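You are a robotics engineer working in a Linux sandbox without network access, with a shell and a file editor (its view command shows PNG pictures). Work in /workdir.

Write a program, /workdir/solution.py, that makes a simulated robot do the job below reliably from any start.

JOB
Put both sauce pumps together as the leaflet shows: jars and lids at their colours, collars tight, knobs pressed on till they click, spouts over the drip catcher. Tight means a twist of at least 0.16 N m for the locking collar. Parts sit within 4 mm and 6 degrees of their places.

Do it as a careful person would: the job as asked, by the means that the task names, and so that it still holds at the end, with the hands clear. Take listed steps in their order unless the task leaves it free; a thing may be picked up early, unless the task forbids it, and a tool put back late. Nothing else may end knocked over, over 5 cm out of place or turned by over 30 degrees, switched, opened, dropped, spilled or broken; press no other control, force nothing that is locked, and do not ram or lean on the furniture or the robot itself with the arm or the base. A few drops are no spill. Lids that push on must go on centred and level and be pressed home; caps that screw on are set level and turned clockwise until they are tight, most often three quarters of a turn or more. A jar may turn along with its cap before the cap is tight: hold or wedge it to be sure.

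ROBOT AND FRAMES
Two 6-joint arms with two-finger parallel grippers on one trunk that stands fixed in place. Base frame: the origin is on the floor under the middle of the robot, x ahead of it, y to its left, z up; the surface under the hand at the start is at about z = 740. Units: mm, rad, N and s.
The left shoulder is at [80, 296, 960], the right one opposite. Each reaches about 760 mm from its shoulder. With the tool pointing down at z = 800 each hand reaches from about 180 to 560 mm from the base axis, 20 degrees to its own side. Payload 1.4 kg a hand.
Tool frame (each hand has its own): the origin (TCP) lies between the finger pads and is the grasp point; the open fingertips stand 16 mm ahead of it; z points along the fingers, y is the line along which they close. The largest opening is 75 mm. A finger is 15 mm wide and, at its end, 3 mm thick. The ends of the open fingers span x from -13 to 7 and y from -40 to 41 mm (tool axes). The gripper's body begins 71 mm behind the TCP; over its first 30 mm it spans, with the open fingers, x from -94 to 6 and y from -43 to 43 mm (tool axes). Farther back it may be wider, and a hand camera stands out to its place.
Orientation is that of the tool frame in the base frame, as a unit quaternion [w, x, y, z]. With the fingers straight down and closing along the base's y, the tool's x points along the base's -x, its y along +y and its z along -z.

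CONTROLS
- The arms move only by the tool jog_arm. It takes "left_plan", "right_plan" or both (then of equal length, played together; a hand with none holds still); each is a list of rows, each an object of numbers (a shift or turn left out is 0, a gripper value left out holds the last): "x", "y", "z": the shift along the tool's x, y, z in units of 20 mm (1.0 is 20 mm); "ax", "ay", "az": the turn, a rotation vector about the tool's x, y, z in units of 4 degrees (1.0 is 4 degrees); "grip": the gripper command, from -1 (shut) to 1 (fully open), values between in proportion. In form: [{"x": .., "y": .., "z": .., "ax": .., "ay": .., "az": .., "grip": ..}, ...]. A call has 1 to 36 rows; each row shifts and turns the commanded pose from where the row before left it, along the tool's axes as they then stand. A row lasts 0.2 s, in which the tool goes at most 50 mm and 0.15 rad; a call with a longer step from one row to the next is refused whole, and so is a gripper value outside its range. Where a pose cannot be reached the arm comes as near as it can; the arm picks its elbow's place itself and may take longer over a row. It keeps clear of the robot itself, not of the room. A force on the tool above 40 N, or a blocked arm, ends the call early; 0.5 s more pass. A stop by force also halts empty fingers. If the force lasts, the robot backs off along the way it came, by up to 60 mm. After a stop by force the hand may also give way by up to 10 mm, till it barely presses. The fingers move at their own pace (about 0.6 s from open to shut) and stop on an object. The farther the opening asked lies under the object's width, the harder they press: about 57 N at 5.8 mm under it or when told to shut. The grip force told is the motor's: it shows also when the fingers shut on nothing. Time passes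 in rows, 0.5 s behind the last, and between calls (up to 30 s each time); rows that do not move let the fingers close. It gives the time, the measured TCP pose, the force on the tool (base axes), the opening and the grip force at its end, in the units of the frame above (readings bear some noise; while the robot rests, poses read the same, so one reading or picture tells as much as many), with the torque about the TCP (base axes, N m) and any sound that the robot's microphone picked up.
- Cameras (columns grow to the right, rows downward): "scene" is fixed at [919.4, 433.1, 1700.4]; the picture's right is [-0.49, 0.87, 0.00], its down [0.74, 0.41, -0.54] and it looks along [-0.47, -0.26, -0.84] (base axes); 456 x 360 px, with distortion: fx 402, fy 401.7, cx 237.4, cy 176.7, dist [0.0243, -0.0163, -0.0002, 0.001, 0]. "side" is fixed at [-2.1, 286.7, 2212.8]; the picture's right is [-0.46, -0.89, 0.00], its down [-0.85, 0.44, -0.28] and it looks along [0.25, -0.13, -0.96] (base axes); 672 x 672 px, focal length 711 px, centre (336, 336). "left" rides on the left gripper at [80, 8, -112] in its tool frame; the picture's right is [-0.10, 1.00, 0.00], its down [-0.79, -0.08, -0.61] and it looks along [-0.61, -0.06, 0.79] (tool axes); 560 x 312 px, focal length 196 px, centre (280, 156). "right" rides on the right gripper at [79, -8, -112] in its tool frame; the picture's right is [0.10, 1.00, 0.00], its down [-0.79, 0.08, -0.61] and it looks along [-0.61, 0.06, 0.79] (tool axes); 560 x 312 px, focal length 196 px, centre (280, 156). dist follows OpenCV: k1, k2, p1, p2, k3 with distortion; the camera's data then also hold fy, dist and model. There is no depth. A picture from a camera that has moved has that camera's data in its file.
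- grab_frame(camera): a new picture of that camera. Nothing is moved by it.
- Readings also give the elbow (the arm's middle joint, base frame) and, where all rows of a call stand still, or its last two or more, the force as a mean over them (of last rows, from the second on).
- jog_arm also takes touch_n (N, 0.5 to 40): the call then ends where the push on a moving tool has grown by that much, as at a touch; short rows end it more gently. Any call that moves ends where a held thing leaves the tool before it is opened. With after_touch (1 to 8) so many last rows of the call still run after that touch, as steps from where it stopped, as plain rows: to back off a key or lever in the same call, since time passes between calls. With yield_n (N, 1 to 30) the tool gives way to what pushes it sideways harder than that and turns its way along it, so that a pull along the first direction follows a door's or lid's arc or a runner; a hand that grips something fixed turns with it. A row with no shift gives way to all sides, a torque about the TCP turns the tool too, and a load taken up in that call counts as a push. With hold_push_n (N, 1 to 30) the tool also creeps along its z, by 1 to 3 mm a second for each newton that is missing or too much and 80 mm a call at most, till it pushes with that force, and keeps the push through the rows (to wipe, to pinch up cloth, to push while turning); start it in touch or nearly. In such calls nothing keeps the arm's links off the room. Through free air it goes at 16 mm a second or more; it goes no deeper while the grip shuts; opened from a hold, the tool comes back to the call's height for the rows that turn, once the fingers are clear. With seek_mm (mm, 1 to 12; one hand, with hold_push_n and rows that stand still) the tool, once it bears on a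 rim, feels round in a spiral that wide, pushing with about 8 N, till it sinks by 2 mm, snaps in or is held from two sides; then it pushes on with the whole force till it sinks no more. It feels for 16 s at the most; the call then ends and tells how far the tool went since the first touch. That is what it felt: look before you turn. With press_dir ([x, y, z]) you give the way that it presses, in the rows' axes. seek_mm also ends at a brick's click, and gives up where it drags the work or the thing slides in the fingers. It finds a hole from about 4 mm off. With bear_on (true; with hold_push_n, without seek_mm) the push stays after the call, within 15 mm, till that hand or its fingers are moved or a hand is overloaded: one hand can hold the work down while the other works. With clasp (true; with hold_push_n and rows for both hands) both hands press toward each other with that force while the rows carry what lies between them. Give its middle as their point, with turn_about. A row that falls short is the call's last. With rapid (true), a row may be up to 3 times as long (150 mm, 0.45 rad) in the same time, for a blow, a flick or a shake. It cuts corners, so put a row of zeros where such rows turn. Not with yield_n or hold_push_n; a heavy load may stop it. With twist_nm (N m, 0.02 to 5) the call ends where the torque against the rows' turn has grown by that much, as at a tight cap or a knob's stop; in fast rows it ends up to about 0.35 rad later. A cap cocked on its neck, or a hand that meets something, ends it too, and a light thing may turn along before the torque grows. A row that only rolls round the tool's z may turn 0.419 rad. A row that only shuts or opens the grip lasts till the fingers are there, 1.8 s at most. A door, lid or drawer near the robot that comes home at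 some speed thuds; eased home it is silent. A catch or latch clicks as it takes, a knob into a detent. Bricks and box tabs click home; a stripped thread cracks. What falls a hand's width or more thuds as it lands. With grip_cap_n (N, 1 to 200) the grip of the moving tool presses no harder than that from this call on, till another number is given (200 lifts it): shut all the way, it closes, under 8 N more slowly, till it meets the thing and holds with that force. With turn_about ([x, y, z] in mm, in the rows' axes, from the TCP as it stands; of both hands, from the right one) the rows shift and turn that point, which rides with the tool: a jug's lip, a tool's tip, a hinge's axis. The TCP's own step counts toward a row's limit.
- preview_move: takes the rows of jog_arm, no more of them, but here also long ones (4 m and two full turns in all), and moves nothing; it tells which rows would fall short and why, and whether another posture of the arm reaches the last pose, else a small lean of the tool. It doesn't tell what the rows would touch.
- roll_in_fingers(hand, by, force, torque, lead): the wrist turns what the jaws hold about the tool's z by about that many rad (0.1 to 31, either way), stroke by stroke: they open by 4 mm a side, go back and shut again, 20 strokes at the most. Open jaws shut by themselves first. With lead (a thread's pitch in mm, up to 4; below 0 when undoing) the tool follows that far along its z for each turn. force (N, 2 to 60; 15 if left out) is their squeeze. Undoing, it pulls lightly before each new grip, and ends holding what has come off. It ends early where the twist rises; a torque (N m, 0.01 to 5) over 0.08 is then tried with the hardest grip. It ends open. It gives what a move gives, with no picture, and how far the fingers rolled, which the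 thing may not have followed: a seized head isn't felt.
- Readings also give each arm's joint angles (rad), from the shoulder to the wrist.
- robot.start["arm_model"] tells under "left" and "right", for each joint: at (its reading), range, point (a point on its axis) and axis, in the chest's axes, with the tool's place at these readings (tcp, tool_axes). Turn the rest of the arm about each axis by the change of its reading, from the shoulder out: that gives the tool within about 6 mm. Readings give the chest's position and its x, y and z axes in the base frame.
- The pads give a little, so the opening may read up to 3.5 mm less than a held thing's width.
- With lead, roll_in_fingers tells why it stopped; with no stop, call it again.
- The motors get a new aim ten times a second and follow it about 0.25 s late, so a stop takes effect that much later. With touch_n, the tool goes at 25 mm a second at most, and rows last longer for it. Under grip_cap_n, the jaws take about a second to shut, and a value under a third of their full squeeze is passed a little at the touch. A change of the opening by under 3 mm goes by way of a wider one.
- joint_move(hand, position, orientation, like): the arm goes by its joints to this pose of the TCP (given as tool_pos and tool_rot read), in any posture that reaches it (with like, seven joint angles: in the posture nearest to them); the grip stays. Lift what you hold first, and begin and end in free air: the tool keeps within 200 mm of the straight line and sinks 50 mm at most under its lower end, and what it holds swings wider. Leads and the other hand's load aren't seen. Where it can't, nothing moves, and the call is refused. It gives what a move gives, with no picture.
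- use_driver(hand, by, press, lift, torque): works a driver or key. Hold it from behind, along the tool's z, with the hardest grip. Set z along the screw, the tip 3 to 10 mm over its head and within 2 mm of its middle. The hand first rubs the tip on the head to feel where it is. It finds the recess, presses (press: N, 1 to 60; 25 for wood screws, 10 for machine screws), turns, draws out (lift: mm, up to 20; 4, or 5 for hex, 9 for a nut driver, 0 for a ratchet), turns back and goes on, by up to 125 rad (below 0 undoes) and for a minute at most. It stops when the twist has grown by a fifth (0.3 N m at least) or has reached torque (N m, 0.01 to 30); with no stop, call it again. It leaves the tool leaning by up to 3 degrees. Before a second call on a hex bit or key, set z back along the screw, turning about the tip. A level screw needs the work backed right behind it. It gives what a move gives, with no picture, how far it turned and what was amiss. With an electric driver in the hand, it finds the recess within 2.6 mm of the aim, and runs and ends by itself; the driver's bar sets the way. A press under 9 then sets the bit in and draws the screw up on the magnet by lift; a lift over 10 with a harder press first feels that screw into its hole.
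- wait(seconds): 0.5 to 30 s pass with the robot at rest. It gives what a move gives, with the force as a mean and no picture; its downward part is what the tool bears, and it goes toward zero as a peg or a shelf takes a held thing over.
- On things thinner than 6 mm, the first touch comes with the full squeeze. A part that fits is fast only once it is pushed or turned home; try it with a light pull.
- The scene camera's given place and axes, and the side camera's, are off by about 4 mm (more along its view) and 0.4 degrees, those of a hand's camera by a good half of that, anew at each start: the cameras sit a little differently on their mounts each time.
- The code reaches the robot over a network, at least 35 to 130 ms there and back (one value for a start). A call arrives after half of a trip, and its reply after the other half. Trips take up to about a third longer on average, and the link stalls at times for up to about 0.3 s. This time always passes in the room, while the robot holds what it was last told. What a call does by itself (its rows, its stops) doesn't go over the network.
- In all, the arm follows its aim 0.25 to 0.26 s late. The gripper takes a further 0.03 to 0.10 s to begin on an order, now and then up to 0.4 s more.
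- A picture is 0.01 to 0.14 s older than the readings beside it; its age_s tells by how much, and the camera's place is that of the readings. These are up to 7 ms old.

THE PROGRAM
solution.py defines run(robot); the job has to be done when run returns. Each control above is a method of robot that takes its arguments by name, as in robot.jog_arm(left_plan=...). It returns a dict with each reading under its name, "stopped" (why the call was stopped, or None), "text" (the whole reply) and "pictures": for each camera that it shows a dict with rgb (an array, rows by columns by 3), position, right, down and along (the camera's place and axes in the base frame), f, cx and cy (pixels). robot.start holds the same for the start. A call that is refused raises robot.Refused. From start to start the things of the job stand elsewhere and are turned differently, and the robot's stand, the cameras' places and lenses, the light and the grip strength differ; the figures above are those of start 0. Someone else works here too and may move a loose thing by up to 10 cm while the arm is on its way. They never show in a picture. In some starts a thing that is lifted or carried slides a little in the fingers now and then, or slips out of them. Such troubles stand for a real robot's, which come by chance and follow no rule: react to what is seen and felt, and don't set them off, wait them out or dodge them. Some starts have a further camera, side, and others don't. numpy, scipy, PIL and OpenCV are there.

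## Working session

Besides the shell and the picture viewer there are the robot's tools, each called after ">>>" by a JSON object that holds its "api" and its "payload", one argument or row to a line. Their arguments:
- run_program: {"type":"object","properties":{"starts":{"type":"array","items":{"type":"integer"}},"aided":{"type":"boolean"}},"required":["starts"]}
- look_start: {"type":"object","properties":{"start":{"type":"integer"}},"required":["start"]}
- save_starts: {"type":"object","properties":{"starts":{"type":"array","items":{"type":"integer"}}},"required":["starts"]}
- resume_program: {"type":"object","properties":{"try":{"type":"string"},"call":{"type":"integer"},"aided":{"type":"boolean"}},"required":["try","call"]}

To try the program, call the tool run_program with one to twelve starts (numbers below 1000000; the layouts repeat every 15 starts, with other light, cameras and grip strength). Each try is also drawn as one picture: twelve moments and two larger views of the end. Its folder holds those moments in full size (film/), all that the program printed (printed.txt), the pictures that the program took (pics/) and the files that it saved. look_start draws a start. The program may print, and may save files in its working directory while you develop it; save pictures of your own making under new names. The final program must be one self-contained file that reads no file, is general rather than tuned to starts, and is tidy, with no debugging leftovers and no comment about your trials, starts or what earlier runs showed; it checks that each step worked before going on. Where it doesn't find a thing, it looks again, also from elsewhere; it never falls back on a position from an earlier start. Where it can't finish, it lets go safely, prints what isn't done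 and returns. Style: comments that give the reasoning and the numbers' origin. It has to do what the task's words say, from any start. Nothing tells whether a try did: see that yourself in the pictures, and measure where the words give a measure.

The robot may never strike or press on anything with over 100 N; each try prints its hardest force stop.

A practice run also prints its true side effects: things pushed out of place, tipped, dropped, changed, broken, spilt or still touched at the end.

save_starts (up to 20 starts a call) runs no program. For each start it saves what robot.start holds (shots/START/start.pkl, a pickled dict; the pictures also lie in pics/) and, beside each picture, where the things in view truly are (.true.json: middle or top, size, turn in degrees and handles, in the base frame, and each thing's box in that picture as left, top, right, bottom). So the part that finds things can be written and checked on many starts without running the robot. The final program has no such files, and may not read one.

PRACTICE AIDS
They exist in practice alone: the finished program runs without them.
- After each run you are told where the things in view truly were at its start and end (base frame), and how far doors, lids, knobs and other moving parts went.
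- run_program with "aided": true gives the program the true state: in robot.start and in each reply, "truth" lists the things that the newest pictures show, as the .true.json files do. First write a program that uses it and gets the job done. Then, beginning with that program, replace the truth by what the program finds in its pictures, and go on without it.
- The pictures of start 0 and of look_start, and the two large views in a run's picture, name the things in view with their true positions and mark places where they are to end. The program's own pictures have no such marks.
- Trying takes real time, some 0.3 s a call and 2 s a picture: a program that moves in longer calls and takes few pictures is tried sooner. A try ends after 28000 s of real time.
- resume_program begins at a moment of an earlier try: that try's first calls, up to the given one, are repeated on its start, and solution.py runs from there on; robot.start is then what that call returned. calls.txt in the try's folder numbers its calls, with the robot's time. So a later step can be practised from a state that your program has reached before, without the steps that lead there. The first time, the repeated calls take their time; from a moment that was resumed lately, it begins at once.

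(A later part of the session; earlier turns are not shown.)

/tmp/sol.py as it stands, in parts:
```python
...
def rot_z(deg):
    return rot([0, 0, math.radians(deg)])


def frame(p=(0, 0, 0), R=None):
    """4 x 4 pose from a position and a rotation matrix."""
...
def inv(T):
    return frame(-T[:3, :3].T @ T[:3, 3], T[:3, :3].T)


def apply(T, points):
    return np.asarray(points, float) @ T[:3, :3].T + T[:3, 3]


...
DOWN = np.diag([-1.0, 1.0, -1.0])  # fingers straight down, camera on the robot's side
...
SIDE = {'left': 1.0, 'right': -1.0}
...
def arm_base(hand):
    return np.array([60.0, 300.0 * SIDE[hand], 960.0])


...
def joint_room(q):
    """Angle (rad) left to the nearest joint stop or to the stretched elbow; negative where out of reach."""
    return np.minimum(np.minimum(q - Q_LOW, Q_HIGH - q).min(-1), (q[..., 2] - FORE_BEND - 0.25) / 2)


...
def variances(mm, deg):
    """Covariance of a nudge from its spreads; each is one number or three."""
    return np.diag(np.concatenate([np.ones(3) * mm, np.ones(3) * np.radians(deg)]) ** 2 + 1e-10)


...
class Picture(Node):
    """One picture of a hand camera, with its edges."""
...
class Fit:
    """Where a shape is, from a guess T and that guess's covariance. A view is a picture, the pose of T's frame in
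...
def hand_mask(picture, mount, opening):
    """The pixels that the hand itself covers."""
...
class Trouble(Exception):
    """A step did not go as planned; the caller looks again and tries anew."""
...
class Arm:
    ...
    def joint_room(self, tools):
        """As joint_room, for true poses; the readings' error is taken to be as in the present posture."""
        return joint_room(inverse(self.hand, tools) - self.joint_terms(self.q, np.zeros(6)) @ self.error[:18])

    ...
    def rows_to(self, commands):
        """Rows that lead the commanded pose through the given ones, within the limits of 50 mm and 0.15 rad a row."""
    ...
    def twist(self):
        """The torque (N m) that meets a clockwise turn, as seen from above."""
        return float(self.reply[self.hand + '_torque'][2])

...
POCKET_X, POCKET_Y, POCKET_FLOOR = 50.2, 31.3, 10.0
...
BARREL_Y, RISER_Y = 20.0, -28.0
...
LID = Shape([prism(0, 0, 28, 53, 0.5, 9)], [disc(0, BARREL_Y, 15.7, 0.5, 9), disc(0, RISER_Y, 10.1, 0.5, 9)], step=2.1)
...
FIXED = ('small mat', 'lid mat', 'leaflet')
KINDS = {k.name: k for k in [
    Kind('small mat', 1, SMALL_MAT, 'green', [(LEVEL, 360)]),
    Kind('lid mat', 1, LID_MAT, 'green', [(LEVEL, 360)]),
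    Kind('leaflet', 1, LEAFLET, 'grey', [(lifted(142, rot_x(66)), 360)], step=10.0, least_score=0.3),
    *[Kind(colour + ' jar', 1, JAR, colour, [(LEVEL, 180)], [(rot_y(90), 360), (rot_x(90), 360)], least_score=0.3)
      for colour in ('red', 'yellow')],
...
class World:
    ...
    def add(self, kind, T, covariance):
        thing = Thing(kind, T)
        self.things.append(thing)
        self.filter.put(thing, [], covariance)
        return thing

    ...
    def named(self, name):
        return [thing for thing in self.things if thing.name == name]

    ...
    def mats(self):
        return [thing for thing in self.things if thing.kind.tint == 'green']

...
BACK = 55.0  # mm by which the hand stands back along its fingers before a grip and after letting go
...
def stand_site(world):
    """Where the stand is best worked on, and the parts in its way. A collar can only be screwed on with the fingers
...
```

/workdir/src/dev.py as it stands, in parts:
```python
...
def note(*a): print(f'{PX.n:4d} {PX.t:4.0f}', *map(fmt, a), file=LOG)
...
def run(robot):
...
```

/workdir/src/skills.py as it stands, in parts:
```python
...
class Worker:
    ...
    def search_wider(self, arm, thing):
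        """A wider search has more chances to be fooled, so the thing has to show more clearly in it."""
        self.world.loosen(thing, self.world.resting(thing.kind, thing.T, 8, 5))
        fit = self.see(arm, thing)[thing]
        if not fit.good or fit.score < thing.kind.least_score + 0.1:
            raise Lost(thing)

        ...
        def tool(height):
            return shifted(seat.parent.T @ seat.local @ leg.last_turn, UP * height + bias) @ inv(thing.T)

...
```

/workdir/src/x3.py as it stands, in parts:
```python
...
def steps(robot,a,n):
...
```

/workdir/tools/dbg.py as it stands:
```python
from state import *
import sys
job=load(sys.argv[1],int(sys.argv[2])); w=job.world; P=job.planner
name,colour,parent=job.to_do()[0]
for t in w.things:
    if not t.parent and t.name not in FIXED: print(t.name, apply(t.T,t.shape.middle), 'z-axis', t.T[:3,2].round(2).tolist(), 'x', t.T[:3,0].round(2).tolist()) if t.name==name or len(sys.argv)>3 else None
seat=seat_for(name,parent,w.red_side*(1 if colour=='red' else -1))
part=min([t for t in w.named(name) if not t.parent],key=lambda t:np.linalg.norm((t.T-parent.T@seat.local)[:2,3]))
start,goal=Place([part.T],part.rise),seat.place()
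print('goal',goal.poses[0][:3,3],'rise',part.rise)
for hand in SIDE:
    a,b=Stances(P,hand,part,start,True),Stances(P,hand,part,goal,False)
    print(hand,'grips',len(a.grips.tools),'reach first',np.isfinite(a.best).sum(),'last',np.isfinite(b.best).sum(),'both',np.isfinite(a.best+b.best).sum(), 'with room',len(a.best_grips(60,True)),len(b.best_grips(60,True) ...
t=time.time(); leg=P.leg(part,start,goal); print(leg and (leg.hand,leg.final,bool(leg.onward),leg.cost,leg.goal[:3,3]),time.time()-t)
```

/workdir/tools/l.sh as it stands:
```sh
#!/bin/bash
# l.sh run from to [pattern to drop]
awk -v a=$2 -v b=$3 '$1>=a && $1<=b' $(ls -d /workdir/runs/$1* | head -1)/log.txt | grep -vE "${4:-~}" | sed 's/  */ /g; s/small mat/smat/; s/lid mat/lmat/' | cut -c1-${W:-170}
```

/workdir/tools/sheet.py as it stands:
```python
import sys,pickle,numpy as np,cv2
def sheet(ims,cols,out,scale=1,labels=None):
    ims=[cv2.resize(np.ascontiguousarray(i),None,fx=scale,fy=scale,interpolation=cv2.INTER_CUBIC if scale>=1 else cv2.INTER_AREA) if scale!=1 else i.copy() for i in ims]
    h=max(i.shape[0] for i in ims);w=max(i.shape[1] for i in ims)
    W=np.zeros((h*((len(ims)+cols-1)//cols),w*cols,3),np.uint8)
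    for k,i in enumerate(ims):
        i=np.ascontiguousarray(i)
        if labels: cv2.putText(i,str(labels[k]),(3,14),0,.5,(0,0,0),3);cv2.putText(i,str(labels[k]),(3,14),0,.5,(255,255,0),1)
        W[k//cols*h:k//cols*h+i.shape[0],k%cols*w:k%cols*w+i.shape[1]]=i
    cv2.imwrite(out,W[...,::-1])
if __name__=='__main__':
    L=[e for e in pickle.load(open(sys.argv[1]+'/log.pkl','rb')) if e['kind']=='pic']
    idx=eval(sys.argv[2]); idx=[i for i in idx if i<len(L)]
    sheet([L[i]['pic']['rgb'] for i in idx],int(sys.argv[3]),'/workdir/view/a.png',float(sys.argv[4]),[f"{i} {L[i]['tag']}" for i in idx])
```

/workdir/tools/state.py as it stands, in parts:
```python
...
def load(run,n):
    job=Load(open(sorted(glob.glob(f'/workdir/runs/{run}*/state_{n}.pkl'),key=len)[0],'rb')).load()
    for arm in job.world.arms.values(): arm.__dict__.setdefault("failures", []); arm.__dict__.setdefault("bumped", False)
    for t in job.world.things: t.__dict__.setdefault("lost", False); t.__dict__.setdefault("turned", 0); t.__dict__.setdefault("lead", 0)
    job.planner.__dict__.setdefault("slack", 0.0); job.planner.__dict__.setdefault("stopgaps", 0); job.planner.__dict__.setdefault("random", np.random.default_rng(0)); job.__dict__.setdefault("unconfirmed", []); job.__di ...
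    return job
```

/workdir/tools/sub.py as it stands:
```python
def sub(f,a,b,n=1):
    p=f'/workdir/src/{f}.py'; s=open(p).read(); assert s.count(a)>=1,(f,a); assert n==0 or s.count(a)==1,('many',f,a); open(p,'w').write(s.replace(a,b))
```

```bash
cd /workdir; W=140 bash tools/l.sh 041_start89 530 625 | grep -vE 'fit ' | head -70
```

```text
 530 912 regrip [-0.9 1.4 0. ] 35 collar [ 0.2 20.6 91.3]
 532 922 turned 1020 0.06 40.00 [ 4.2 -4.3 0.2]
 535 931 regrip [-1.2 3.2 -1.5] 35 collar [-0.1 20.8 90. ]
 538 938 << jog_arm {'stopped': 'stopped in row 11 (left hand): the torque grew by the amount asked'}
 539 939 tighten 0.03 0.48 34.30
 540 940 tighten 0.19 0.47 34.20
 541 941 tighten 0.28 0.46 34.20
 542 942 tighten 0.33 0.44 34.60
 543 943 tighten 0.31 0.41 34.20
 544 944 tighten 0.32 0.40 34.30
 545 945 tighten 0.32 0.38 34.70
 546 946 tighten 0.33 0.36 34.50
 547 947 tighten 0.27 0.33 34.40
 548 948 tighten 0.33 0.31 34.40
 549 949 tighten 0.32 0.29 34.20
 550 950 tighten 0.28 0.26 33.30
 550 950 turned 1090 0.28 39.60 [-1.5 0.6 1.1]
 553 954 regrip [ 1.6 0.1 -1.2] 35 collar [-0.1 20.8 89.6]
 557 959 << jog_arm {'stopped': 'stopped in row 2 (left hand): the torque grew by the amount asked'}
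 558 960 tighten 0.02 1.38 34.90
 559 961 tighten 0.04 1.36 35.00
 560 962 tighten 0.09 1.34 35.50
 561 963 tighten 0.12 1.32 34.00
 562 964 tighten 0.32 1.32 34.70
 563 965 tighten 0.34 1.30 34.90
 564 966 tighten 0.35 1.27 34.20
 565 967 tighten 0.30 1.24 33.20
 566 968 tighten 0.28 1.22 32.70
 567 969 tighten 0.19 1.18 30.80
 568 971 tighten 0.14 1.16 34.00
 569 972 tighten 0.32 1.15 34.70
 569 972 turned 1105 0.32 38.90 [-1.1 0.8 0.3]
 572 974 regrip [ 0.4 -2. 1. ] 35 collar [ 0.1 20.6 89.8]
 575 978 << jog_arm {'stopped': 'stopped in row 2 (left hand): the torque grew by the amount asked'}
 576 979 tighten -0.02 1.39 33.90
 577 980 tighten 0.07 1.37 33.70
 578 981 tighten 0.03 1.35 34.30
 579 982 tighten 0.30 1.34 34.10
 580 983 tighten 0.35 1.33 34.60
 581 984 tighten 0.38 1.30 33.60
 582 985 tighten 0.36 1.28 33.70
 583 986 tighten 0.30 1.25 32.60
 584 987 tighten 0.22 1.22 32.10
 585 988 tighten 0.19 1.19 30.70
 586 990 tighten 0.16 1.16 34.20
 587 991 tighten 0.14 1.14 33.90
 587 991 turned 1120 0.14 38.90 [-3.8 2. -1.4]
 590 994 regrip [-0.3 -0.7 0.7] 35 collar [ 0.3 20.6 89.9]
 592 996 << jog_arm {'stopped': 'stopped in row 2 (left hand): the torque grew by the amount asked'}
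 593 997 tighten 0.03 1.38 33.60
 594 998 tighten 0.09 1.36 33.30
 595 999 tighten 0.19 1.35 34.20
 596 1000 tighten 0.40 1.35 33.50
 597 1001 tighten 0.39 1.32 33.30
 598 1002 tighten 0.33 1.30 33.20
 599 1003 tighten 0.33 1.27 32.90
 600 1004 tighten 0.26 1.24 31.70
 601 1005 tighten 0.23 1.21 30.80
 602 1007 tighten 0.16 1.18 34.50
 603 1008 tighten 0.12 1.16 33.20
 604 1009 tighten 0.28 1.15 32.70
 604 1009 turned 1136 0.28 38.90 [-3.4 1.9 -0.2]
 608 1014 TROUBLE the collar does not get tight 
 608 1014 MARK 15 cpu 146
 612 1018 regrip [ 0.1 1.1 -1. ] 35 collar [ 0.2 20.7 89.8]
 614 1021 << jog_arm {'stopped': 'stopped in row 3 (left hand): the torque grew by the amount asked'}
 615 1022 tighten 0.06 1.37 34.30
 616 1023 tighten 0.05 1.35 34.60
 617 1024 tighten 0.21 1.33 34.30
 618 1025 tighten 0.35 1.33 34.30
```

```bash
cd /workdir/tools; cat > lean.py <<'EOF'
from state import *
import pickle
def pic(d):
    p=Picture(dict(rgb=d['rgb'],f=196.,cx=280,cy=156,position=[0,0,0],right=[1,0,0],down=[0,1,0],along=[0,0,1])); p.T=d['T']
    p.covered=hand_mask(p,d['mount'],d['width']); return p
rd=glob.glob(f'/workdir/runs/{sys.argv[1]}*')[0]; col=sys.argv[2]
for f in sorted(glob.glob(rd+'/looks/*.pkl'),key=lambda s:int(s.split('/')[-1][:-4])):
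    d=pickle.load(open(f,'rb')); th={n:(T,ft) for n,T,h,ft in d['things'] if not h}
    if col+' lid' in th and th[col+' lid'][1] and th[col+' jar'][1]:
        L,J=th[col+' lid'][0],th[col+' jar'][0]; p=pic(d)
        others=[(KINDS[m].shape,U) for m,U,_,_ in d['things'] if U is not L and m not in FIXED]
        a=Fit([(p,np.eye(4),others)],LID,L,variances([3,3,1],[2,2,1.5]))
        S=th['stand'][0]
        print(f.split('/')[-1][:-4],'lid in stand',(inv(S)@L)[:3,3],'jar',(inv(S)@J)[:3,3],'| loose',f'{a.score:.2f}',(inv(S)@a.T)[:3,3],np.degrees((inv(S)@a.T)[:2,2]))
EOF
python3 lean.py 041_start82 yellow; cd ..; W=150 bash tools/l.sh 041_start82 335 404 | grep -vE 'fit ' | head -60
```

```text
199 lid in stand [49.  33.3 93.4] jar [49.8 32.8  9.4] | loose 0.71 [49.  33.4 93.3] [ 0.  -0.2]
235 lid in stand [48.8 33.3 92.9] jar [50.6 31.5  9.4] | loose 0.74 [48.7 33.3 92.7] [-0.1 -0.2]
237 lid in stand [48.9 33.  92.8] jar [50.2 31.1  9.4] | loose 0.76 [48.8 33.1 92.7] [-0.  -0.3]
242 lid in stand [49.4 33.8 93.8] jar [50.8 30.9  9.7] | loose 0.73 [49.4 33.7 94.6] [-0.7  1.4]
303 lid in stand [49.3 33.  93.8] jar [50.7 30.8  9.7] | loose 0.67 [49.3 33.1 93.7] [-0.8  0.9]
305 lid in stand [49.4 33.  93.8] jar [50.7 30.8  9.7] | loose 0.70 [49.4 33.2 93.9] [-0.9  1.4]
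345 lid in stand [50.  33.6 94.5] jar [48.5 29.9 10. ] | loose 0.63 [46.7 33.7 95.5] [-2.5  2. ]
347 lid in stand [49.3 33.6 94.4] jar [48.4 30.   9.9] | loose 0.74 [49.4 33.4 94.5] [-2.5 -0.9]
357 lid in stand [48.5 32.1 94.5] jar [49.1 30.2 10. ] | loose 0.73 [48.9 31.7 94.2] [-2.9 -2. ]
367 lid in stand [50.4 31.6 94.6] jar [47.9 30.   9.9] | loose 0.64 [50.7 31.6 94.6] [-1.9 -1.2]
376 lid in stand [50.  30.8 94.6] jar [48.8 29.9  9.9] | loose 0.76 [50.3 30.7 94.5] [-3.5 -1.7]
387 lid in stand [49.8 30.9 94.6] jar [48.6 29.9  9.9] | loose 0.61 [49.4 30.7 95.4] [-0.2 -0.8]
480 lid in stand [49.6 30.5 94.4] jar [48.4 30.9 10.1] | loose 0.67 [49.4 31.2 94.1] [-0.7 -0.2]
482 lid in stand [49.7 32.2 94.3] jar [48.1 31.1 10.1] | loose 0.71 [49.8 32.8 94. ] [-0.3  1.3]
491 lid in stand [51.5 30.8 94.3] jar [48.4 30.9 10.1] | loose 0.73 [51.6 30.5 94.5] [0.3 0.3]
662 lid in stand [50.2 31.8 94. ] jar [51.2 30.7 10.1] | loose 0.68 [50.6 31.3 93.3] [-1.4  1.9]
664 lid in stand [50.4 31.9 93.9] jar [51.2 30.8 10.1] | loose 0.68 [50.4 31.8 93.8] [0.3 1.1]
672 lid in stand [50.6 32.2 93.3] jar [51.3 30.7  9.8] | loose 0.63 [50.4 32.3 92.9] [-0.3  0.7]
674 lid in stand [50.2 31.9 92.8] jar [51.2 30.4  9.6] | loose 0.62 [50.1 31.9 92.6] [-0.7  0.7]
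679 lid in stand [49.4 31.7 92.6] jar [50.6 30.1  9.5] | loose 0.63 [49.4 31.8 92.6] [-0.7  0.7]
685 lid in stand [49.3 31.6 92.5] jar [50.6 30.   9.4] | loose 0.64 [49.2 31.6 92.5] [-0.8  0.7]
690 lid in stand [48.6 31.1 92.4] jar [50.4 30.   9.3] | loose 0.70 [48.4 31.1 92.1] [-0.3  0.4]
695 lid in stand [48.7 30.9 92.2] jar [50.4 29.8  9.2] | loose 0.61 [48.7 31.  92.2] [-0.7  0.8]
702 lid in stand [48.6 31.1 92.2] jar [50.3 29.8  9.2] | loose 0.60 [48.6 31.2 92.2] [-0.7  0.6]
719 lid in stand [48.4 30.8 92.1] jar [50.2 29.7  9.1] | loose 0.66 [48.3 30.8 91.9] [-0.3  0.4]
760 lid in stand [49.6 31.2 92.2] jar [50.9 29.6  9.2] | loose 0.61 [49.4 31.4 91.8] [-0.7 -0.4]
763 lid in stand [50.2 32.2 92.5] jar [51.  29.8  9.3] | loose 0.59 [50.1 32.2 92.6] [0.6 0.4]
790 lid in stand [54.2 36.1 92.6] jar [52.2 30.2  9.4] | loose 0.58 [54.9 34.2 94.7] [-1.1 -1.7]
792 lid in stand [54.3 36.1 92.8] jar [52.4 30.2  9.5] | loose 0.60 [55.5 34.7 95. ] [-0.6 -0.1]
871 lid in stand [54.2 35.9 92.7] jar [51.6 30.8  9.7] | loose 0.57 [54.1 36.  93. ] [-1.3 -0.4]
873 lid in stand [53.7 35.7 92.9] jar [51.4 30.8  9.7] | loose 0.54 [53.8 35.6 93.1] [-1.4  0.4]
884 lid in stand [54.3 35.9 93.2] jar [51.5 31.   9.9] | loose 0.60 [54.4 35.9 93.3] [-0.   0.3]
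 335 540 SITS 0.55 67.28 [ 0.1 0.2 -0.3][ 0.2 -0.2 -0. ]
 335 540 MARK 12 cpu 74
 335 540 LEG plunger [ 493.2 -174.4 748. ] right True False 0.40 9.80
 338 546 change [ 0.5 -0.3 0.2][-0. 0. -0.]
 339 549 at [ 0.8 -0.5 0.9]
 340 549 seen [ 0.7 -0.7 0.6]
 340 549 settled [ 0.7 -0.7 0.6]
 341 550 width 8.60 9.80 54.70
 343 552 in hand [ 0.4 -0. 0.5][-0.1 0.6 0. ]
 348 557 SLID 0.40 0.53
 351 561 over [0.6 0.1 4.3]
 352 563 sank 24.50 [2.3 0.9 6.5] [4. 1.4 5.6]
 353 570 circled [ 5. -0.8 6.8] [2.3 1.2 3.7]
 354 578 circled [6.6 0.8 6.4] [4.6 1.3 2.6]
 360 585 over [0.3 1.9 5.4]
 361 587 sank 24.50 [2.3 1.6 5. ] [3.6 2.8 2.4]
 362 588 sank 15.50 [ 2.5 4.2 13.4] [2.4 0.7 6.4]
 363 596 circled [ 3.6 1.9 14.5] [3.3 1.7 3.2]
 364 604 circled [ 6.8 1.4 14.2] [4.3 1.1 2.4]
 370 611 over [ 0.8 -0.4 2.6]
 371 612 sank 24.50 [-0. 0.5 5. ] [3.3 3.3 1.9]
 372 620 circled [5. 0.6 6.3] [2.2 0.1 1. ]
 373 628 circled [3.6 1.3 5.1] [4.4 2.3 2.9]
 377 631 SLID 0.44 0.52
 380 635 over [-1.8 -1.3 2.8]
 381 637 sank 24.50 [0.6 1. 1.4] [4. 4.1 1.5]
 382 638 sank 15.50 [0.3 1.3 7.6] [3.9 2.5 2.5]
 383 646 circled [ 4.8 -0. 7.4] [ 0.4 -0.7 0.9]
 384 654 circled [ 5.3 -1.1 7.4] [2. 1. 2.7]
 391 661 over [1.1 1.5 4.7]
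 392 663 sank 24.50 [-1.3 0.5 1.6] [4.4 3.8 1.1]
 393 664 sank 15.50 [ 0.4 -0.8 1.3] [3.3 3.6 5. ]
 394 666 sank -4 [ 1.5 2.7 20.3] [-0.9 0.2 3.1]
 395 674 circled [ 4.8 0.3 21.4] [ 0.5 -0.2 0.7]
 396 682 circled [ 6.8 -1. 21.5] [4.3 2.5 3. ]
 397 683 TROUBLE the plunger would not go in 
 397 683 MARK 12 cpu 77
 400 690 down [-2.4 1.1 -2.9]
 404 692 TROUBLE the plunger was lost from sight 
 404 692 MARK 12 cpu 77
```

```bash
cd /workdir; W=220 bash tools/l.sh 041_start82 750 797 | cut -c1-210; python3 tools/looks.py 041_start82 "[763,790,871,884]" 2 2.2 "(130,10,440,260)"
```

```text
 750 1376 HEARD {'snap'}
 750 1376 MARK 16 cpu 152
 750 1376 LEG knob [ 369.6 -376.6 745.6] right True False 0.20 30.40
 753 1381 fit smat:0.64/292/s1.7 knob:0.46/102/s1.5
 753 1381 change [-0.7 1. -1.3][ 0.3 -3.1 -0.1]
 754 1384 at [ 0.9 -0.8 0.3]
 755 1384 fit smat:0.55/217/s0.6 knob:0.24/101/s0.7!
 755 1384 seen [ 1. -0.5 0.1]
 755 1384 settled [ 1. -0.5 0.1]
 756 1385 width 29.50 30.40 54.80
 758 1387 fit smat:0.64/259/s1.4 knob:0.39/68/s2.0
 758 1387 in hand [ 2.9 -0.1 1.2][-0.1 0.1 -0.1]
 760 1391 fit smat:0.54/121/s0.3 stand:0.52/365/s2.3 body:0.89/52/s0.7 yellow jar:0.63/65/s0.9 yellow lid:0.60/210/s1.7 plunger:0.58/46/s1.3 collar:0.66/105/s1.0 knob:0.28/68/s0.3!
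 761 1391 fit smat:0.55/121/s0.1 knob:0.54/63/s1.5
 763 1397 fit smat:0.53/179/s0.9 stand:0.49/358/s2.2 body:0.87/54/s0.7 yellow jar:0.26/8/s0.2! yellow lid:0.59/214/s1.1 plunger:0.66/20/s0.2! collar:0.67/86/s0.9 knob:0.56/63/s0.4
 766 1401 over [ 2.5 2.4 -12.1]
 767 1404 sank 2 [ 6.5 7.6 -3.6] [-3. -3.4 17.6]
 768 1407 sank -4 [11.9 11.5 2.9] [-5.2 -6.1 17.3]
 769 1408 press [-4. -6.5 -0.9] [-1.5 -1.2 19.6] set()
 770 1409 press [-1.2 -1.9 -1.1] [-5. -4. 20.1] set()
 771 1410 << jog_arm {'right hand out of reach, approached as far as the arm can': 'row 1 (row 1: joint 4 at its end (1 is at the shoulder); short by 5.0 mm and 0.0 rad)'}
 771 1410 TROUBLE the right arm was stopped: out of reach 
 771 1410 MARK 16 cpu 153
 775 1420 down [-4.5 0.7 -0.2]
 778 1423 fit smat:0.58/157/s1.6 knob:0.68/93/s0.6
 778 1423 LEG knob [ 266. -340.4 748. ] right True False 0.40 30.40
 781 1425 fit smat:0.52/146/s1.4 knob:0.62/103/s0.3
 781 1425 change [-0.6 -0. 0.2][-0. -0. 0.]
 782 1428 at [-2.6 1. -2.4]
 783 1428 fit smat:0.60/80/s1.4 knob:0.52/103/s1.1
 783 1428 seen [-2.7 1. -2.5]
 785 1430 settled [ 0.2 -0.2 -0.9]
 786 1432 width 29.20 30.40 54.90
 788 1434 fit smat:0.54/110/s0.8 knob:0.53/69/s1.1
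 788 1434 in hand [-0.2 -0.1 1.7][-0.3 0.2 0.1]
 790 1440 fit smat:0.00/0! stand:0.63/243/s1.0 body:0.77/53/s3.3 yellow jar:0.78/32/s0.9 yellow lid:0.54/214/s3.0 plunger:0.49/47/s1.2 collar:0.65/112/s1.1 knob:0.49/69/s0.4
 792 1442 fit smat:0.00/0! stand:0.62/234/s0.8 body:0.82/54/s0.4 yellow jar:0.86/29/s0.4 yellow lid:0.55/211/s0.6 plunger:0.62/38/s0.2 collar:0.60/92/s0.6 knob:0.52/69/s0.1
 792 1442 over [-0.3 0.1 4.5]
 793 1444 << jog_arm {'heard': 'snap'}
 793 1444 sank 2 [0.9 0.1 0.9] [0.8 0.3 1.7]
 794 1445 sank -4 [0.7 0.3 6.8] [3.3 3.4 4.7]
 797 1449 HEARD {'snap'}
 797 1449 MARK 17 cpu 155
 797 1449 LEG spout [ 552.3 -344.3 747.2] right False False 7.20 11.80
```

View /workdir/view/a.png

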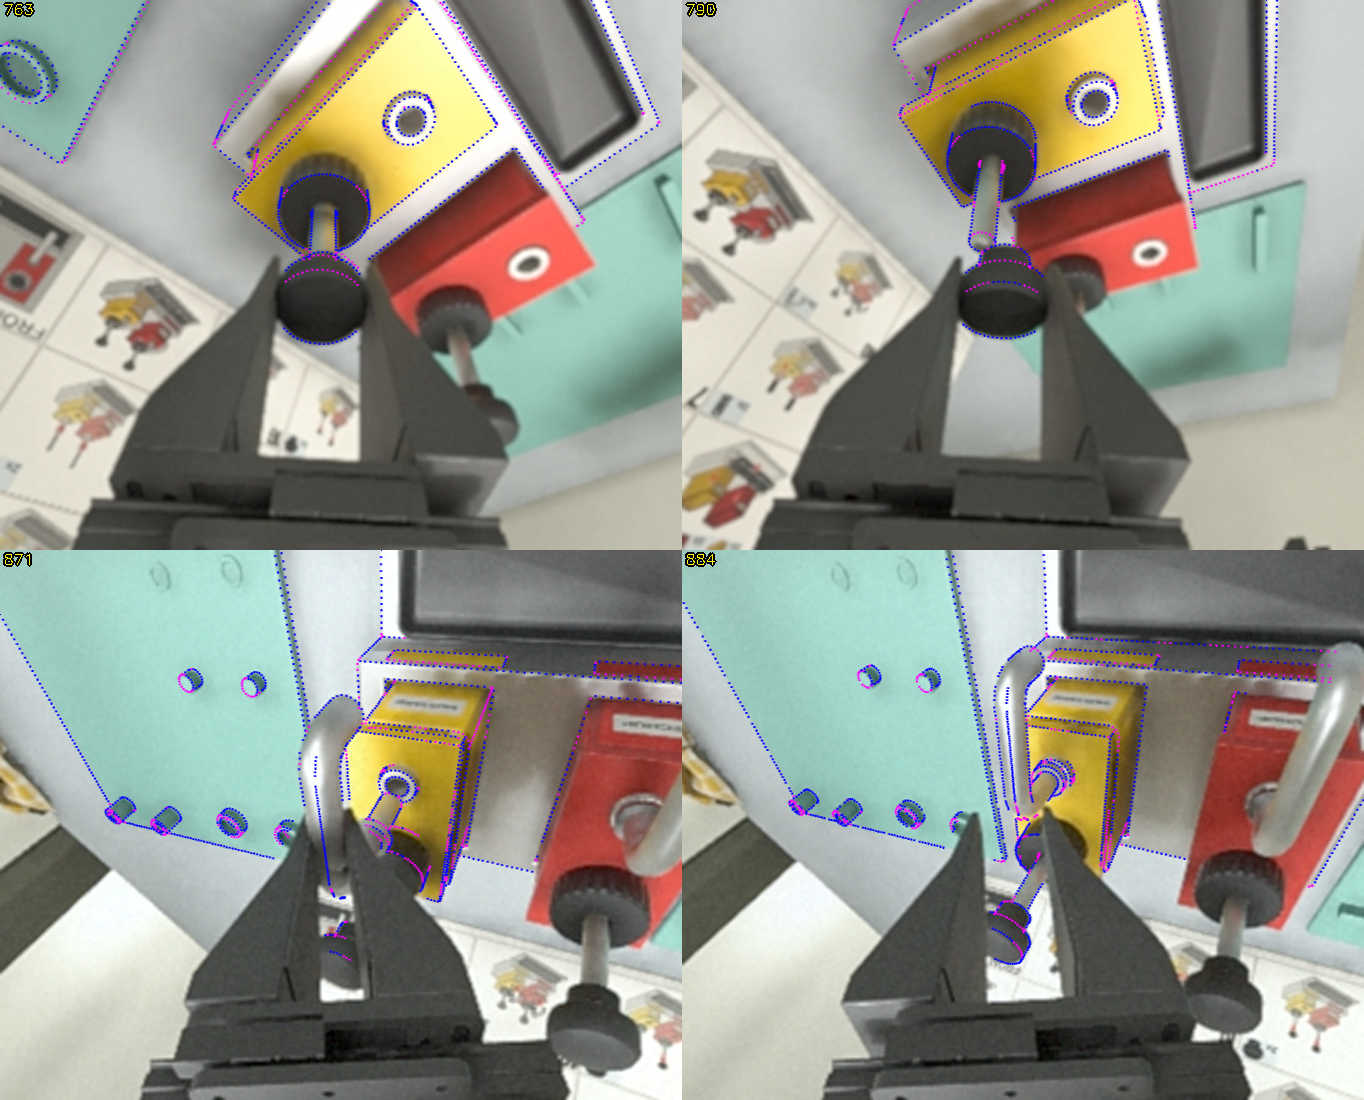

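```bash
cd /workdir; python3 - <<'EOF'
import json,numpy as np
np.set_printoptions(precision=3,suppress=True,linewidth=200)
for l in open('runs/041_start82/lags.txt'):
    d=json.loads(l)
    if 757<=d['n']<=769: print(d['n'],d['rows'],'goal',np.array(d['goal'][-1]),'q',np.array(d['q']),'lag',np.array(d['lag']))
EOF
sed -n 60,196p src/kin.py
```

```text
757 3 goal [0.083 0.408 2.159 0.538 1.561 1.68 ] q [0.083 0.407 2.16  0.541 1.561 1.68 ] lag [ 0.002 -0.015 -0.01   0.009  0.002  0.004]
759 16 goal [-0.782  0.739  0.932  1.164  1.539 -0.117] q [-0.79   0.726  0.955  1.161  1.537 -0.111] lag [-0.     0.023 -0.031  0.014 -0.005 -0.011]
762 19 goal [-0.774  1.156  0.235  1.728  1.569 -0.104] q [-0.77   1.087  0.394  1.526  1.572 -0.102] lag [ 0.002  0.084  0.002 -0.002  0.     0.005]
764 1 goal [-0.774  1.162  0.235  1.723  1.566 -0.109] q [-0.775  1.089  0.391  1.529  1.57  -0.111] lag [-0.004  0.09   0.004 -0.005 -0.011 -0.005]
765 1 goal [-0.774  1.162  0.235  1.723  1.566 -0.109] q [-0.776  1.107  0.355  1.533  1.568 -0.11 ] lag [-0.003  0.077  0.04  -0.009 -0.01  -0.006]
766 1 goal [-0.774  1.162  0.235  1.723  1.566 -0.109] q [-0.775  1.094  0.382  1.529  1.568 -0.109] lag [-0.003  0.095  0.013 -0.005 -0.011 -0.006]
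767 13 goal [-0.774  1.184  0.235  1.701  1.566 -0.109] q [-0.777  1.124  0.323  1.538  1.565 -0.111] lag [-0.002  0.092  0.072 -0.014 -0.009 -0.005]
768 10 goal [-0.774  1.194  0.235  1.691  1.566 -0.109] q [-0.771  1.142  0.285  1.533  1.567 -0.11 ] lag [ 0.003  0.084  0.11  -0.009 -0.011 -0.006]

def nudge(T, step):
    """The pose T shifted (mm) and turned (rad) along its own axes."""
    return T @ frame(step[:3], rot(step[3:]))


def gap(A, B):
    """The step for which nudge(A, step) is B."""
    D = inv(A) @ B
    return np.concatenate([D[:3, 3], rotvec(D[:3, :3])])


def length(step):
    """The size of a step in mm; a turn counts as at the arm's usual 340 mm a rad."""
    return max(np.linalg.norm(step[:3]), 340 * np.linalg.norm(step[3:]))


def adjoint(T):
    """Takes a small step along the axes of T to the same step along the axes that T is given in."""
    R = T[:3, :3]
    A = np.zeros((6, 6))
    A[:3, :3] = A[3:, 3:] = R
    A[:3, 3:] = np.cross(T[:3, 3], R.T).T
    return A


def between(A, B, part):
    """The pose that part of the way from A to B."""
    return nudge(A, gap(A, B) * part)


def nearest_rotation(M):
    U, _, Vt = np.linalg.svd(M)
    return U @ np.diag([1, 1, np.linalg.det(U @ Vt)]) @ Vt


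def quat_to_matrix(q):
    w, x, y, z = unit(q)
    return np.array([[1 - 2 * (y * y + z * z), 2 * (x * y - w * z), 2 * (x * z + w * y)],
                     [2 * (x * y + w * z), 1 - 2 * (x * x + z * z), 2 * (y * z - w * x)],
                     [2 * (x * z - w * y), 2 * (y * z + w * x), 1 - 2 * (x * x + y * y)]])


def matrix_to_quat(R):
    v = rotvec(R)
    a = np.linalg.norm(v)
    return [math.cos(a / 2), *(v * (math.sin(a / 2) / a if a > 1e-9 else 0.5))]


def wrap(deg):
    return (deg + 180) % 360 - 180


DOWN = np.diag([-1.0, 1.0, -1.0])  # fingers straight down, camera on the robot's side

# Link lengths read off robot.start["arm_model"]; both arms are alike, and angles are used in the left arm's sense.
SIDE = {'left': 1.0, 'right': -1.0}
SHOULDER_OFF, UPPER, FORE, FORE_BEND = 20.0, 264.0, math.hypot(245, 60), math.atan2(60, 245)
WRIST, TCP_IN_WRIST = 74.0, np.array([44.0, 0.0, 166.3])
Q_LOW = np.array([-2.58, -1.536, 0.035, -1.536, 0.035, -2.059])
Q_HIGH = np.array([2.58, 2.059, 3.054, 1.536, 3.107, 2.059])


def arm_base(hand):
    return np.array([60.0, 300.0 * SIDE[hand], 960.0])


def forward(hand, q):
    """Tool pose at the six joint angles, and a point and the axis of each joint."""
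    c, s = math.cos(q[0]), math.sin(q[0])
    out, side = np.array([c, -s, 0.0]), np.array([s, c, 0.0])
    base = arm_base(hand)
    shoulder = base + SHOULDER_OFF * out
    elbow = shoulder + UPPER * (math.sin(q[1]) * out + math.cos(q[1]) * UP)
    a = q[1] + q[2] - math.pi / 2 - FORE_BEND
    knuckle = elbow + FORE * (math.cos(a) * out - math.sin(a) * UP)
    pitch = q[1] + q[2] + q[3] - math.pi
    down = -math.sin(pitch) * out - math.cos(pitch) * UP
    ahead = math.cos(pitch) * out - math.sin(pitch) * UP
    wrist = knuckle + WRIST * down
    b = q[4] - math.pi / 2
    z = math.cos(b) * down + math.sin(b) * side
    y0 = math.cos(b) * side - math.sin(b) * down
    x = -math.cos(q[5]) * ahead - math.sin(q[5]) * y0
    y = math.cos(q[5]) * y0 - math.sin(q[5]) * ahead
    R = np.array([x, y, z]).T
    return (frame(wrist + R @ TCP_IN_WRIST, R), np.array([base, shoulder, elbow, knuckle, wrist, wrist]),
            np.array([-UP, side, side, side, ahead, -z]))


def inverse(hand, T):
    """Joint angles (elbow up) for a tool pose, or for a stack of them. Too far a pose gets the stretched arm."""
    x, y, z = T[..., :3, 0], T[..., :3, 1], T[..., :3, 2]
    w = T[..., :3, 3] - TCP_IN_WRIST[0] * x - TCP_IN_WRIST[2] * z - arm_base(hand)
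    q0 = -np.arctan2(w[..., 1], w[..., 0])
    c, s = np.cos(q0), np.sin(q0)
    pitch = np.arctan2(s * z[..., 1] - c * z[..., 0], -z[..., 2])
    b = np.arcsin(np.clip(s * z[..., 0] + c * z[..., 1], -1, 1))
    r = np.hypot(w[..., 0], w[..., 1]) - SHOULDER_OFF + WRIST * np.sin(pitch)
    h = w[..., 2] + WRIST * np.cos(pitch)
    d = np.clip(np.hypot(r, h), 30, UPPER + FORE - 1e-6)
    q1 = np.arctan2(r, h) - np.arccos((UPPER ** 2 + d * d - FORE ** 2) / (2 * UPPER * d))
    q2 = math.pi + FORE_BEND - np.arccos((UPPER ** 2 + FORE ** 2 - d * d) / (2 * UPPER * FORE))
    ahead = np.stack([np.cos(pitch) * c, -np.cos(pitch) * s, -np.sin(pitch)], -1)
    q5 = np.arctan2(-(ahead * y).sum(-1), -(ahead * x).sum(-1))
    return np.stack([q0, q1, q2, pitch + math.pi - q1 - q2, b + math.pi / 2, q5], -1)


def joint_room(q):
    """Angle (rad) left to the nearest joint stop or to the stretched elbow; negative where out of reach."""
    return np.minimum(np.minimum(q - Q_LOW, Q_HIGH - q).min(-1), (q[..., 2] - FORE_BEND - 0.25) / 2)


def swing(hand, A, B, pace=44.0):
    """Tool poses from A to B with the joints turning evenly, no farther apart than a row can go."""
    a, b = inverse(hand, A), inverse(hand, B)
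    poses = [forward(hand, a + (b - a) * k / 8)[0] for k in range(9)]
    n = math.ceil(8 * max(length(gap(P, Q)) for P, Q in zip(poses, poses[1:])) / pace - 0.01)
    return [forward(hand, a + (b - a) * (k + 1) / n)[0] for k in range(n)]


def tool_jacobian(hand, q):
    """How the tool shifts and turns, along its own axes, with each joint."""
    T, points, axes = forward(hand, q)
    return np.hstack([np.cross(axes, T[:3, 3] - points) @ T[:3, :3], axes @ T[:3, :3]]).T


def gravity_torque(hand, q):
    """Torque (N m) of the links' weight about each joint, from rough masses (kg) at the links' middles."""
    T, points, axes = forward(hand, q)
    masses = [((points[2] + points[3]) / 2, 1.0, 3), (points[4], 0.8, 4), (apply(T, [-40, 0, -100]), 0.9, 6),
              ((points[1] + points[2]) / 2, 1.2, 2)]
    torque = np.zeros(6)
    for at, mass, joints in masses:
        arm = at - points[:joints]
        torque[:joints] += 9.8e-3 * mass * (axes[:joints, 1] * arm[:, 0] - axes[:joints, 0] * arm[:, 1])
    return torque
```

```bash
cd /workdir; grep -E 'LEG|TROUB|FOUND|drawn|stand \[' runs/041_start79/log.txt | cut -c1-330 | sed -n '2,7p;20,42p'; cd tools; python3 dbg.py 041_start79 396
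```

```text
  48  102 drawn [3.8 3.1 0. ] [ 8.2 -2.  -4.9]
  52  105 stand [-6.  -2.8  1.1][-0.   0.2  3. ]
  52  105 LEG catcher [371.2 404.  748.3] left True False 0.70 2.00
  70  138 LEG red jar [474.2 331.7 748.4] left True False 0.10 53.40
  90  163 LEG yellow jar [517.8 501.5 747. ] left True False 0.40 53.40
 114  196 LEG body [631.3 366.2 747.2] left True False 1.20 29.60
 396  582 TROUBLE no way was found to move the collar 
 435  641 FOUND in 12 missing [] loose stand(402,82)t0 collar(531,-454)t0 knob(438,-426)t0 knob(464,-258)t0 spout(579,-268)t3 spout(640,-312)t98 collar(389,-258)t0
 435  641 TROUBLE no way was found to move the collar 
 472  705 FOUND in 15 missing [] loose stand(403,82)t0 collar(530,-453)t1 knob(437,-425)t0 knob(464,-258)t0 spout(579,-268)t3 spout(640,-313)t98 collar(389,-258)t0
 472  705 TROUBLE no way was found to move the collar 
 509  768 FOUND in 19 missing [] loose stand(402,81)t0 collar(531,-453)t1 knob(438,-425)t0 knob(464,-258)t0 spout(579,-268)t4 spout(640,-312)t98 collar(731,-511)t90
 509  768 TROUBLE no way was found to move the collar 
 544  837 FOUND in 20 missing [] loose stand(402,81)t0 knob(438,-425)t0 knob(464,-258)t0 spout(579,-268)t3 spout(640,-313)t98 collar(531,-453)t0 collar(389,-258)t0
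 544  837 TROUBLE no way was found to move the collar 
 583  909 FOUND in 21 missing [] loose stand(402,83)t0 knob(437,-425)t1 knob(464,-258)t0 spout(579,-268)t4 spout(641,-312)t98 collar(530,-453)t0 collar(389,-259)t0
 583  909 LEG collar [ 388.8 -258.8  748.6] right False False 3.60 39.60
 599  948 LEG collar [ 388.3 -105.2  748.1] left True False 2.00 39.60
 731 1160 LEG collar [ 530.4 -453.5  740.2] right True False 0.70 39.60
 838 1360 LEG knob [ 463.9 -258.2  748.1] right True False 0.70 30.40
 859 1389 LEG knob [ 437.4 -425.4  740.7] right True False 0.30 30.40
 879 1416 LEG spout [ 612.1 -267.9  749.3] right False False 1.30 11.80
 895 1444 TROUBLE the spout was lost from sight 
 932 1494 FOUND in 10 missing [] loose stand(402,81)t0 spout(642,-312)t99 spout(461,-317)t93
 932 1494 LEG spout [ 495.3 -286.1  758.4] right False True 3.70 10.80
 975 1556 LEG spout [ 598.4 -299.5  763.7] right False True 6.40 10.80
collar [ 530.3 -454.2  749.1] z-axis [0.0, -0.01, 1.0] x [1.0, 0.0, -0.0]
collar [ 388.6 -258.7  758.3] z-axis [0.0, -0.0, 1.0] x [1.0, 0.0, -0.0]
goal [461.4  31.6 848.5] rise 22.0
left grips 264 reach first 4 last 0 both 0 with room 4 0
right grips 264 reach first 56 last 0 both 0 with room 56 0
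None 4.144079208374023
```

```bash
cd /workdir/tools; cat > t3.py <<'EOF'
from state import *
for n in (40,52,396):
    job=load('041_start79',n); w=job.world; st=w.named('stand')[0]
    g,iw=stand_site(w)
    f=lambda T:[np.linalg.norm((apply(T,[(s*POCKET_X,POCKET_Y+BARREL_Y,0) for s in (-1,1)])-arm_base(h))[:,:2],axis=1).round() for h in SIDE]
    print(n,st.T[:3,3],f(st.T),'->',g[:3,3],f(g),[t.name for t in iw],'sited',job.sited,job.draws,'mats',[m.T[:2,3] for m in w.mats()], 'err', np.degrees(w.arms['left'].error[:6]))
    a=w.arms['left']
    for r in range(440,500,10):
        best=max(a.joint_room(np.array([frame(arm_base('left')*[1,1,0]+rot_z(-34)@[r,0,z],rot_z(y)@DOWN) for z in (866,866+77+BACK*0)])).min() for y in range(0,360,10))
        print('   ',r,round(best,3),end='')
    print()
EOF
python3 t3.py; sed -n 1,30p ../runs/041_start79/log.txt | cut -c1-160; grep -E 'regrip|turned' ../runs/041_start79/log.txt | head -24 | cut -c1-100
```

```text
40 [518.6  48.9 739. ] [array([593., 515.]), array([596., 507.])] -> [398.6  78.9 739. ] [array([476., 403.]), array([515., 436.])] [] sited False 0 mats [array([ 493.8, -223.7]), array([490.8, 348.5])] err [-0.3 -0.  -0.6  1.5 -0.4  3.6]
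    440 0.202    450 0.172    460 0.137    470 0.097    480 0.055    490 0.029
52 [404.3  82.2 740.1] [array([479., 409.]), array([525., 443.])] -> [404.3  82.2 740.1] [array([479., 409.]), array([525., 443.])] [] sited True 1 mats [array([ 493.8, -223.7]), array([490.8, 348.5])] err [-0.4  0.1 -0.6  1.7 -0.4  3.5]
    440 0.209    450 0.179    460 0.144    470 0.103    480 0.059    490 0.035
396 [402.7  75.8 740.4] [array([481., 412.]), array([520., 437.])] -> [402.7  75.8 740.4] [array([481., 412.]), array([520., 437.])] [] sited True 1 mats [array([ 493.8, -223.9]), array([491. , 348.6])] err [-0.3  0.5 -0.   1.5 -0.4  3.6]
    440 0.203    450 0.173    460 0.138    470 0.097    480 0.055    490 0.03
  40   61 FOUND in 27 missing [] loose redjar(474,332)t0 yellowjar(518,508)t8 redlid(410,244)t0 yellowlid(560,244)t0 stand(519,49)t0 catcher(371,404)t0 body(700
  40   61 MARK 0 cpu 41
  44   94    fit small mat:0.54/182/s1.2 stand:0.68/440/s0.8
  44   94 change [ 0.3  0.  -0.1][ 0.   0.  -0.2]
  45   96 at [0.3 0.1 1.1]
  46   96    fit small mat:0.60/38/s1.0 stand:0.68/440/s1.7
  46   96 seen [0.6 0.5 0.3]
  46   96 settled [0.6 0.5 0.3]
  48  102 drawn [3.8 3.1 0. ] [ 8.2 -2.  -4.9]
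  52  105    fit lid mat:0.00/0! stand:0.72/437/s1.3
  52  105 stand [-6.  -2.8  1.1][-0.   0.2  3. ]
  52  105 MARK 0 cpu 41
  52  105 MARK 0 cpu 41
  52  105 LEG catcher [371.2 404.  748.3] left True False 0.70 2.00
  55  114    fit lid mat:0.58/129/s1.6 catcher:0.70/339/s0.9
  55  114 change [ 1.5 -0.4 -0.1][-0.1  0.   0.5]
  56  116 at [-1.3 -0.9 -0.4]
  57  116    fit lid mat:0.65/95/s1.5 catcher:0.75/296/s2.4
  57  116 seen [-0.3 -0.3 -0.9]
  57  116 settled [-0.3 -0.3 -0.9]
  58  118 width 2.00 2.00 59.10
  60  119    fit lid mat:0.52/86/s0.8 catcher:0.80/221/s0.8
  60  119 in hand [-0.2 -0.1  0.7][-0.8 -0.5  0.1]
  62  123    fit lid mat:0.74/171/s1.9 stand:0.67/464/s2.8 catcher:0.72/222/s0.3
  64  125    fit lid mat:0.75/147/s1.5 stand:0.68/468/s1.2 catcher:0.68/221/s0.6
  65  126 over [0.4 1.4 4.1]
  66  128 sank -4 [-1.3  0.2  3.3] [-0.8  0.9  2.3]
  67  136 circled [-1.5 -1.9  3.5] [1.4 0.1 3.6]
  69  138 HEARD set()
  70  138    fit lid mat:0.69/192/s0.6 stand:0.70/471/s0.9 catcher:0.67/280/s1.2
 628  986 regrip [-0.5  0.3 -1.4] 12 collar [-0.4 19.3 94.1]
 630  990 turned 65 0.05 39.80 [-6.   3.2  0.1]
 633  994 regrip [-0.1  1.  -1.6] 12 collar [ 0.1 19.1 94. ]
 635 1000 turned 131 0.05 39.20 [-4.8  3.  -0.9]
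 638 1004 regrip [ 1.7  0.8 -1.5] 12 collar [ 0.1 19.4 93.6]
 641 1010 turned 197 0.05 39.20 [ 0.3 -0.1  0.9]
 644 1014 regrip [-0.2  0.2 -0.8] 12 collar [ 0.3 19.4 93.4]
 646 1019 turned 262 0.07 39.80 [-3.   2.1  0.5]
 649 1023 regrip [-0.  -0.5 -1.2] 12 collar [ 0.3 19.3 93.4]
 651 1029 turned 328 0.07 40.00 [-4.8  2.4 -0.1]
 654 1033 regrip [ 0.8 -0.1 -0.6] 12 collar [ 0.4 19.3 93.1]
 656 1037 turned 394 0.10 40.00 [-6.5  3.6  0.3]
 659 1041 regrip [ 0.8 -0.4 -0.2] 12 collar [ 0.5 19.9 92.7]
 661 1046 turned 459 0.06 39.80 [-4.7  3.3 -0.4]
 664 1050 regrip [0.9 1.7 0.4] 12 collar [ 1.  19.3 92. ]
 666 1055 turned 525 0.04 39.10 [-8.6  6.1 -0.9]
 669 1059 regrip [ 1.2 -0.4  0.9] 12 collar [ 0.9 19.5 91.7]
 671 1064 turned 591 0.08 39.20 [-5.5  3.5  0.2]
 674 1068 regrip [-0.6 -0.8  0.9] 12 collar [ 0.9 19.9 91.7]
 676 1074 turned 656 0.08 39.80 [-5.8  2.6  0.3]
 679 1078 regrip [0.1 0.  1. ] 12 collar [ 0.9 19.9 91.2]
 681 1083 turned 722 0.04 40.00 [-5.8  4.  -0.4]
 684 1087 regrip [-0.3  0.1  0.7] 12 collar [ 0.8 19.9 90.7]
 686 1092 turned 788 0.09 40.00 [-4.3  3.2 -0.7]
```

```bash
cd /workdir/tools; python3 - <<'EOF'
from sub import sub
sub('seats', "3 * (left > 458)", "max(left - 452, 0) / 3")
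sub('skills', """            if not any(fits[t].good for t in shown):
                self.search_wider(arm, shown[0])
""", """            if not any(fits[t].good for t in shown):
                self.search_wider(arm, shown[0])
            if arm.joint_room(np.array([tool(0), tool(seat.entry + 5)])).min() < -0.015:
                raise Trouble(f'the {thing.name} is held in such a way that its seat is out of reach')
""")
sub('skills', """        \"\"\"Turns on in small steps, and tells whether the twist has come to 0.4 N m. A collar runs freely at under
        0.1 N m, so that leaves more than the 0.16 asked for beyond the wrist's friction.\"\"\"
        for _ in range(12):
            arm.run(arm.rows_to([arm.aim @ frame(R=rot_z(1.4))] * 2))
            note('tighten', arm.twist(), arm.q[5], arm.reply[arm.hand + '_grip_force'])
            if arm.twist() > 0.4:
                return True
        return False
""", """        \"\"\"Turns on in small steps, and tells whether the twist has come to 0.4 N m or, as the pads may slip before
        that, has stayed over 0.3 N m for five steps. A collar runs freely at under 0.1 N m, so either leaves more than
        the 0.16 asked for beyond the wrist's friction.\"\"\"
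        twists = []
        for _ in range(12):
            arm.run(arm.rows_to([arm.aim @ frame(R=rot_z(1.4))] * 2))
            note('tighten', arm.twist(), arm.q[5], arm.reply[arm.hand + '_grip_force'])
            twists.append(arm.twist())
            if twists[-1] > 0.4:
                return True
        return sum(twist > 0.3 for twist in twists) >= 5
""")
EOF
cat > t3.py <<'EOF'
from state import *
seen=set()
for rd in sorted(glob.glob('/workdir/runs/04[01]_*')+glob.glob('/workdir/runs/039_*'),reverse=True):
    s=int(rd.split('start')[1])%15
    if s in seen or s%2!=int(sys.argv[1]): continue
    seen.add(s); n=min(int(f.split('_')[-1][:-4]) for f in glob.glob(rd+'/state_*.pkl'))
    job=load(rd.split('/')[-1],n); w=job.world; st=w.named('stand')[0]
    g,iw=stand_site(w)
    f=lambda T:[np.linalg.norm((apply(T,[(s*POCKET_X,POCKET_Y+BARREL_Y,0) for s in (-1,1)])-arm_base(h))[:,:2],axis=1).max().round() for h in SIDE]
    end=load(rd.split('/')[-1],max(int(f.split('_')[-1][:-4]) for f in glob.glob(rd+'/state_*.pkl'))).world.named('stand')[0].T
    print(s,st.T[:2,3],'->',g[:2,3],*f(g),[t.name for t in iw],'| was',end[:2,3],*f(end),flush=True)
EOF
python3 t3.py 0 > /tmp/a.txt & python3 t3.py 1; wait; cat /tmp/a.txt; grep -h " over " ../runs/04[01]*/log.txt | awk -F'[][]' '{split($2,a," "); if (a[3]<0.5||a[3]>8.5|| a[1]*a[1]+a[2]*a[2]>12) print $0}' | head
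```

```text
13 [297.3 117.3] -> [297.3 117.3] 336.0 542.0 [] | was [297.4 116.5] 337.0 541.0
9 [382.8  62.5] -> [352.8 102.5] 424.0 569.0 [] | was [358.4 101.8] 429.0 571.0
7 [429.7  68.4] -> [339.7  88.4] 422.0 549.0 [] | was [348.8  89.7] 428.0 556.0
3 [479.8 111.2] -> [349.8 101.2] 421.0 564.0 ['spring', 'spring', 'ball'] | was [350.3  99.7] 423.0 564.0
1 [561.2 171.6] -> [401.2 161.6] 436.0 645.0 ['spring', 'ball'] | was [402.1 163.2] 437.0 647.0
11 [511.5 216.2] -> [401.5 196.2] 420.0 672.0 ['spring'] | was [406.7 194.9] 426.0 674.0
5 [501.8  80.7] -> [371.8 100.7] 440.0 578.0 [] | was [370.5 104.4] 437.0 581.0
14 [452.7 114.4] -> [342.7  84.4] 427.0 549.0 ['spring'] | was [340.4  82.2] 427.0 546.0
10 [495.1  71.1] -> [345.1  91.1] 425.0 555.0 ['spring'] | was [351.7  90.1] 430.0 558.0
6 [395.3 166.9] -> [345.3 136.9] 398.0 592.0 [] | was [355.8 136.4] 408.0 598.0
4 [518.6  48.9] -> [378.6  78.9] 459.0 500.0 [] | was [402.5  81.5] 478.0 523.0
2 [435.9 177.3] -> [375.9 137.3] 425.0 611.0 ['spring', 'ball'] | was [385.  139.4] 433.0 618.0
8 [374.3 101.5] -> [344.3  91.5] 424.0 555.0 [] | was [350.3  90.3] 430.0 558.0
12 [540.7  98.6] -> [380.7 128.6] 428.0 603.0 ['spring'] | was [413.6 128.8] 457.0 625.0
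0 [481.8 165.6] -> [351.8 135.6] 405.0 595.0 ['spring', 'ball'] | was [340.4 134.4] 396.0 588.0
 258  436 over [ 1.4 -0.8  0.4]
 383  557 over [ 0.4 -2.4 -0.3]
 379  581 over [-3.5 -1.8  3.7]
 388  604 over [-4.5  3.5  3.6]
 242  360 over [1.4 1.  8.9]
 222  354 over [-1.2  0.2  0.3]
 279  464 over [-1.2 -1.2 -2.7]
 273  437 over [-0.7  0.4  0.1]
 766 1401 over [  2.5   2.4 -12.1]
 351  542 over [-1.1 -3.3  3.1]
```

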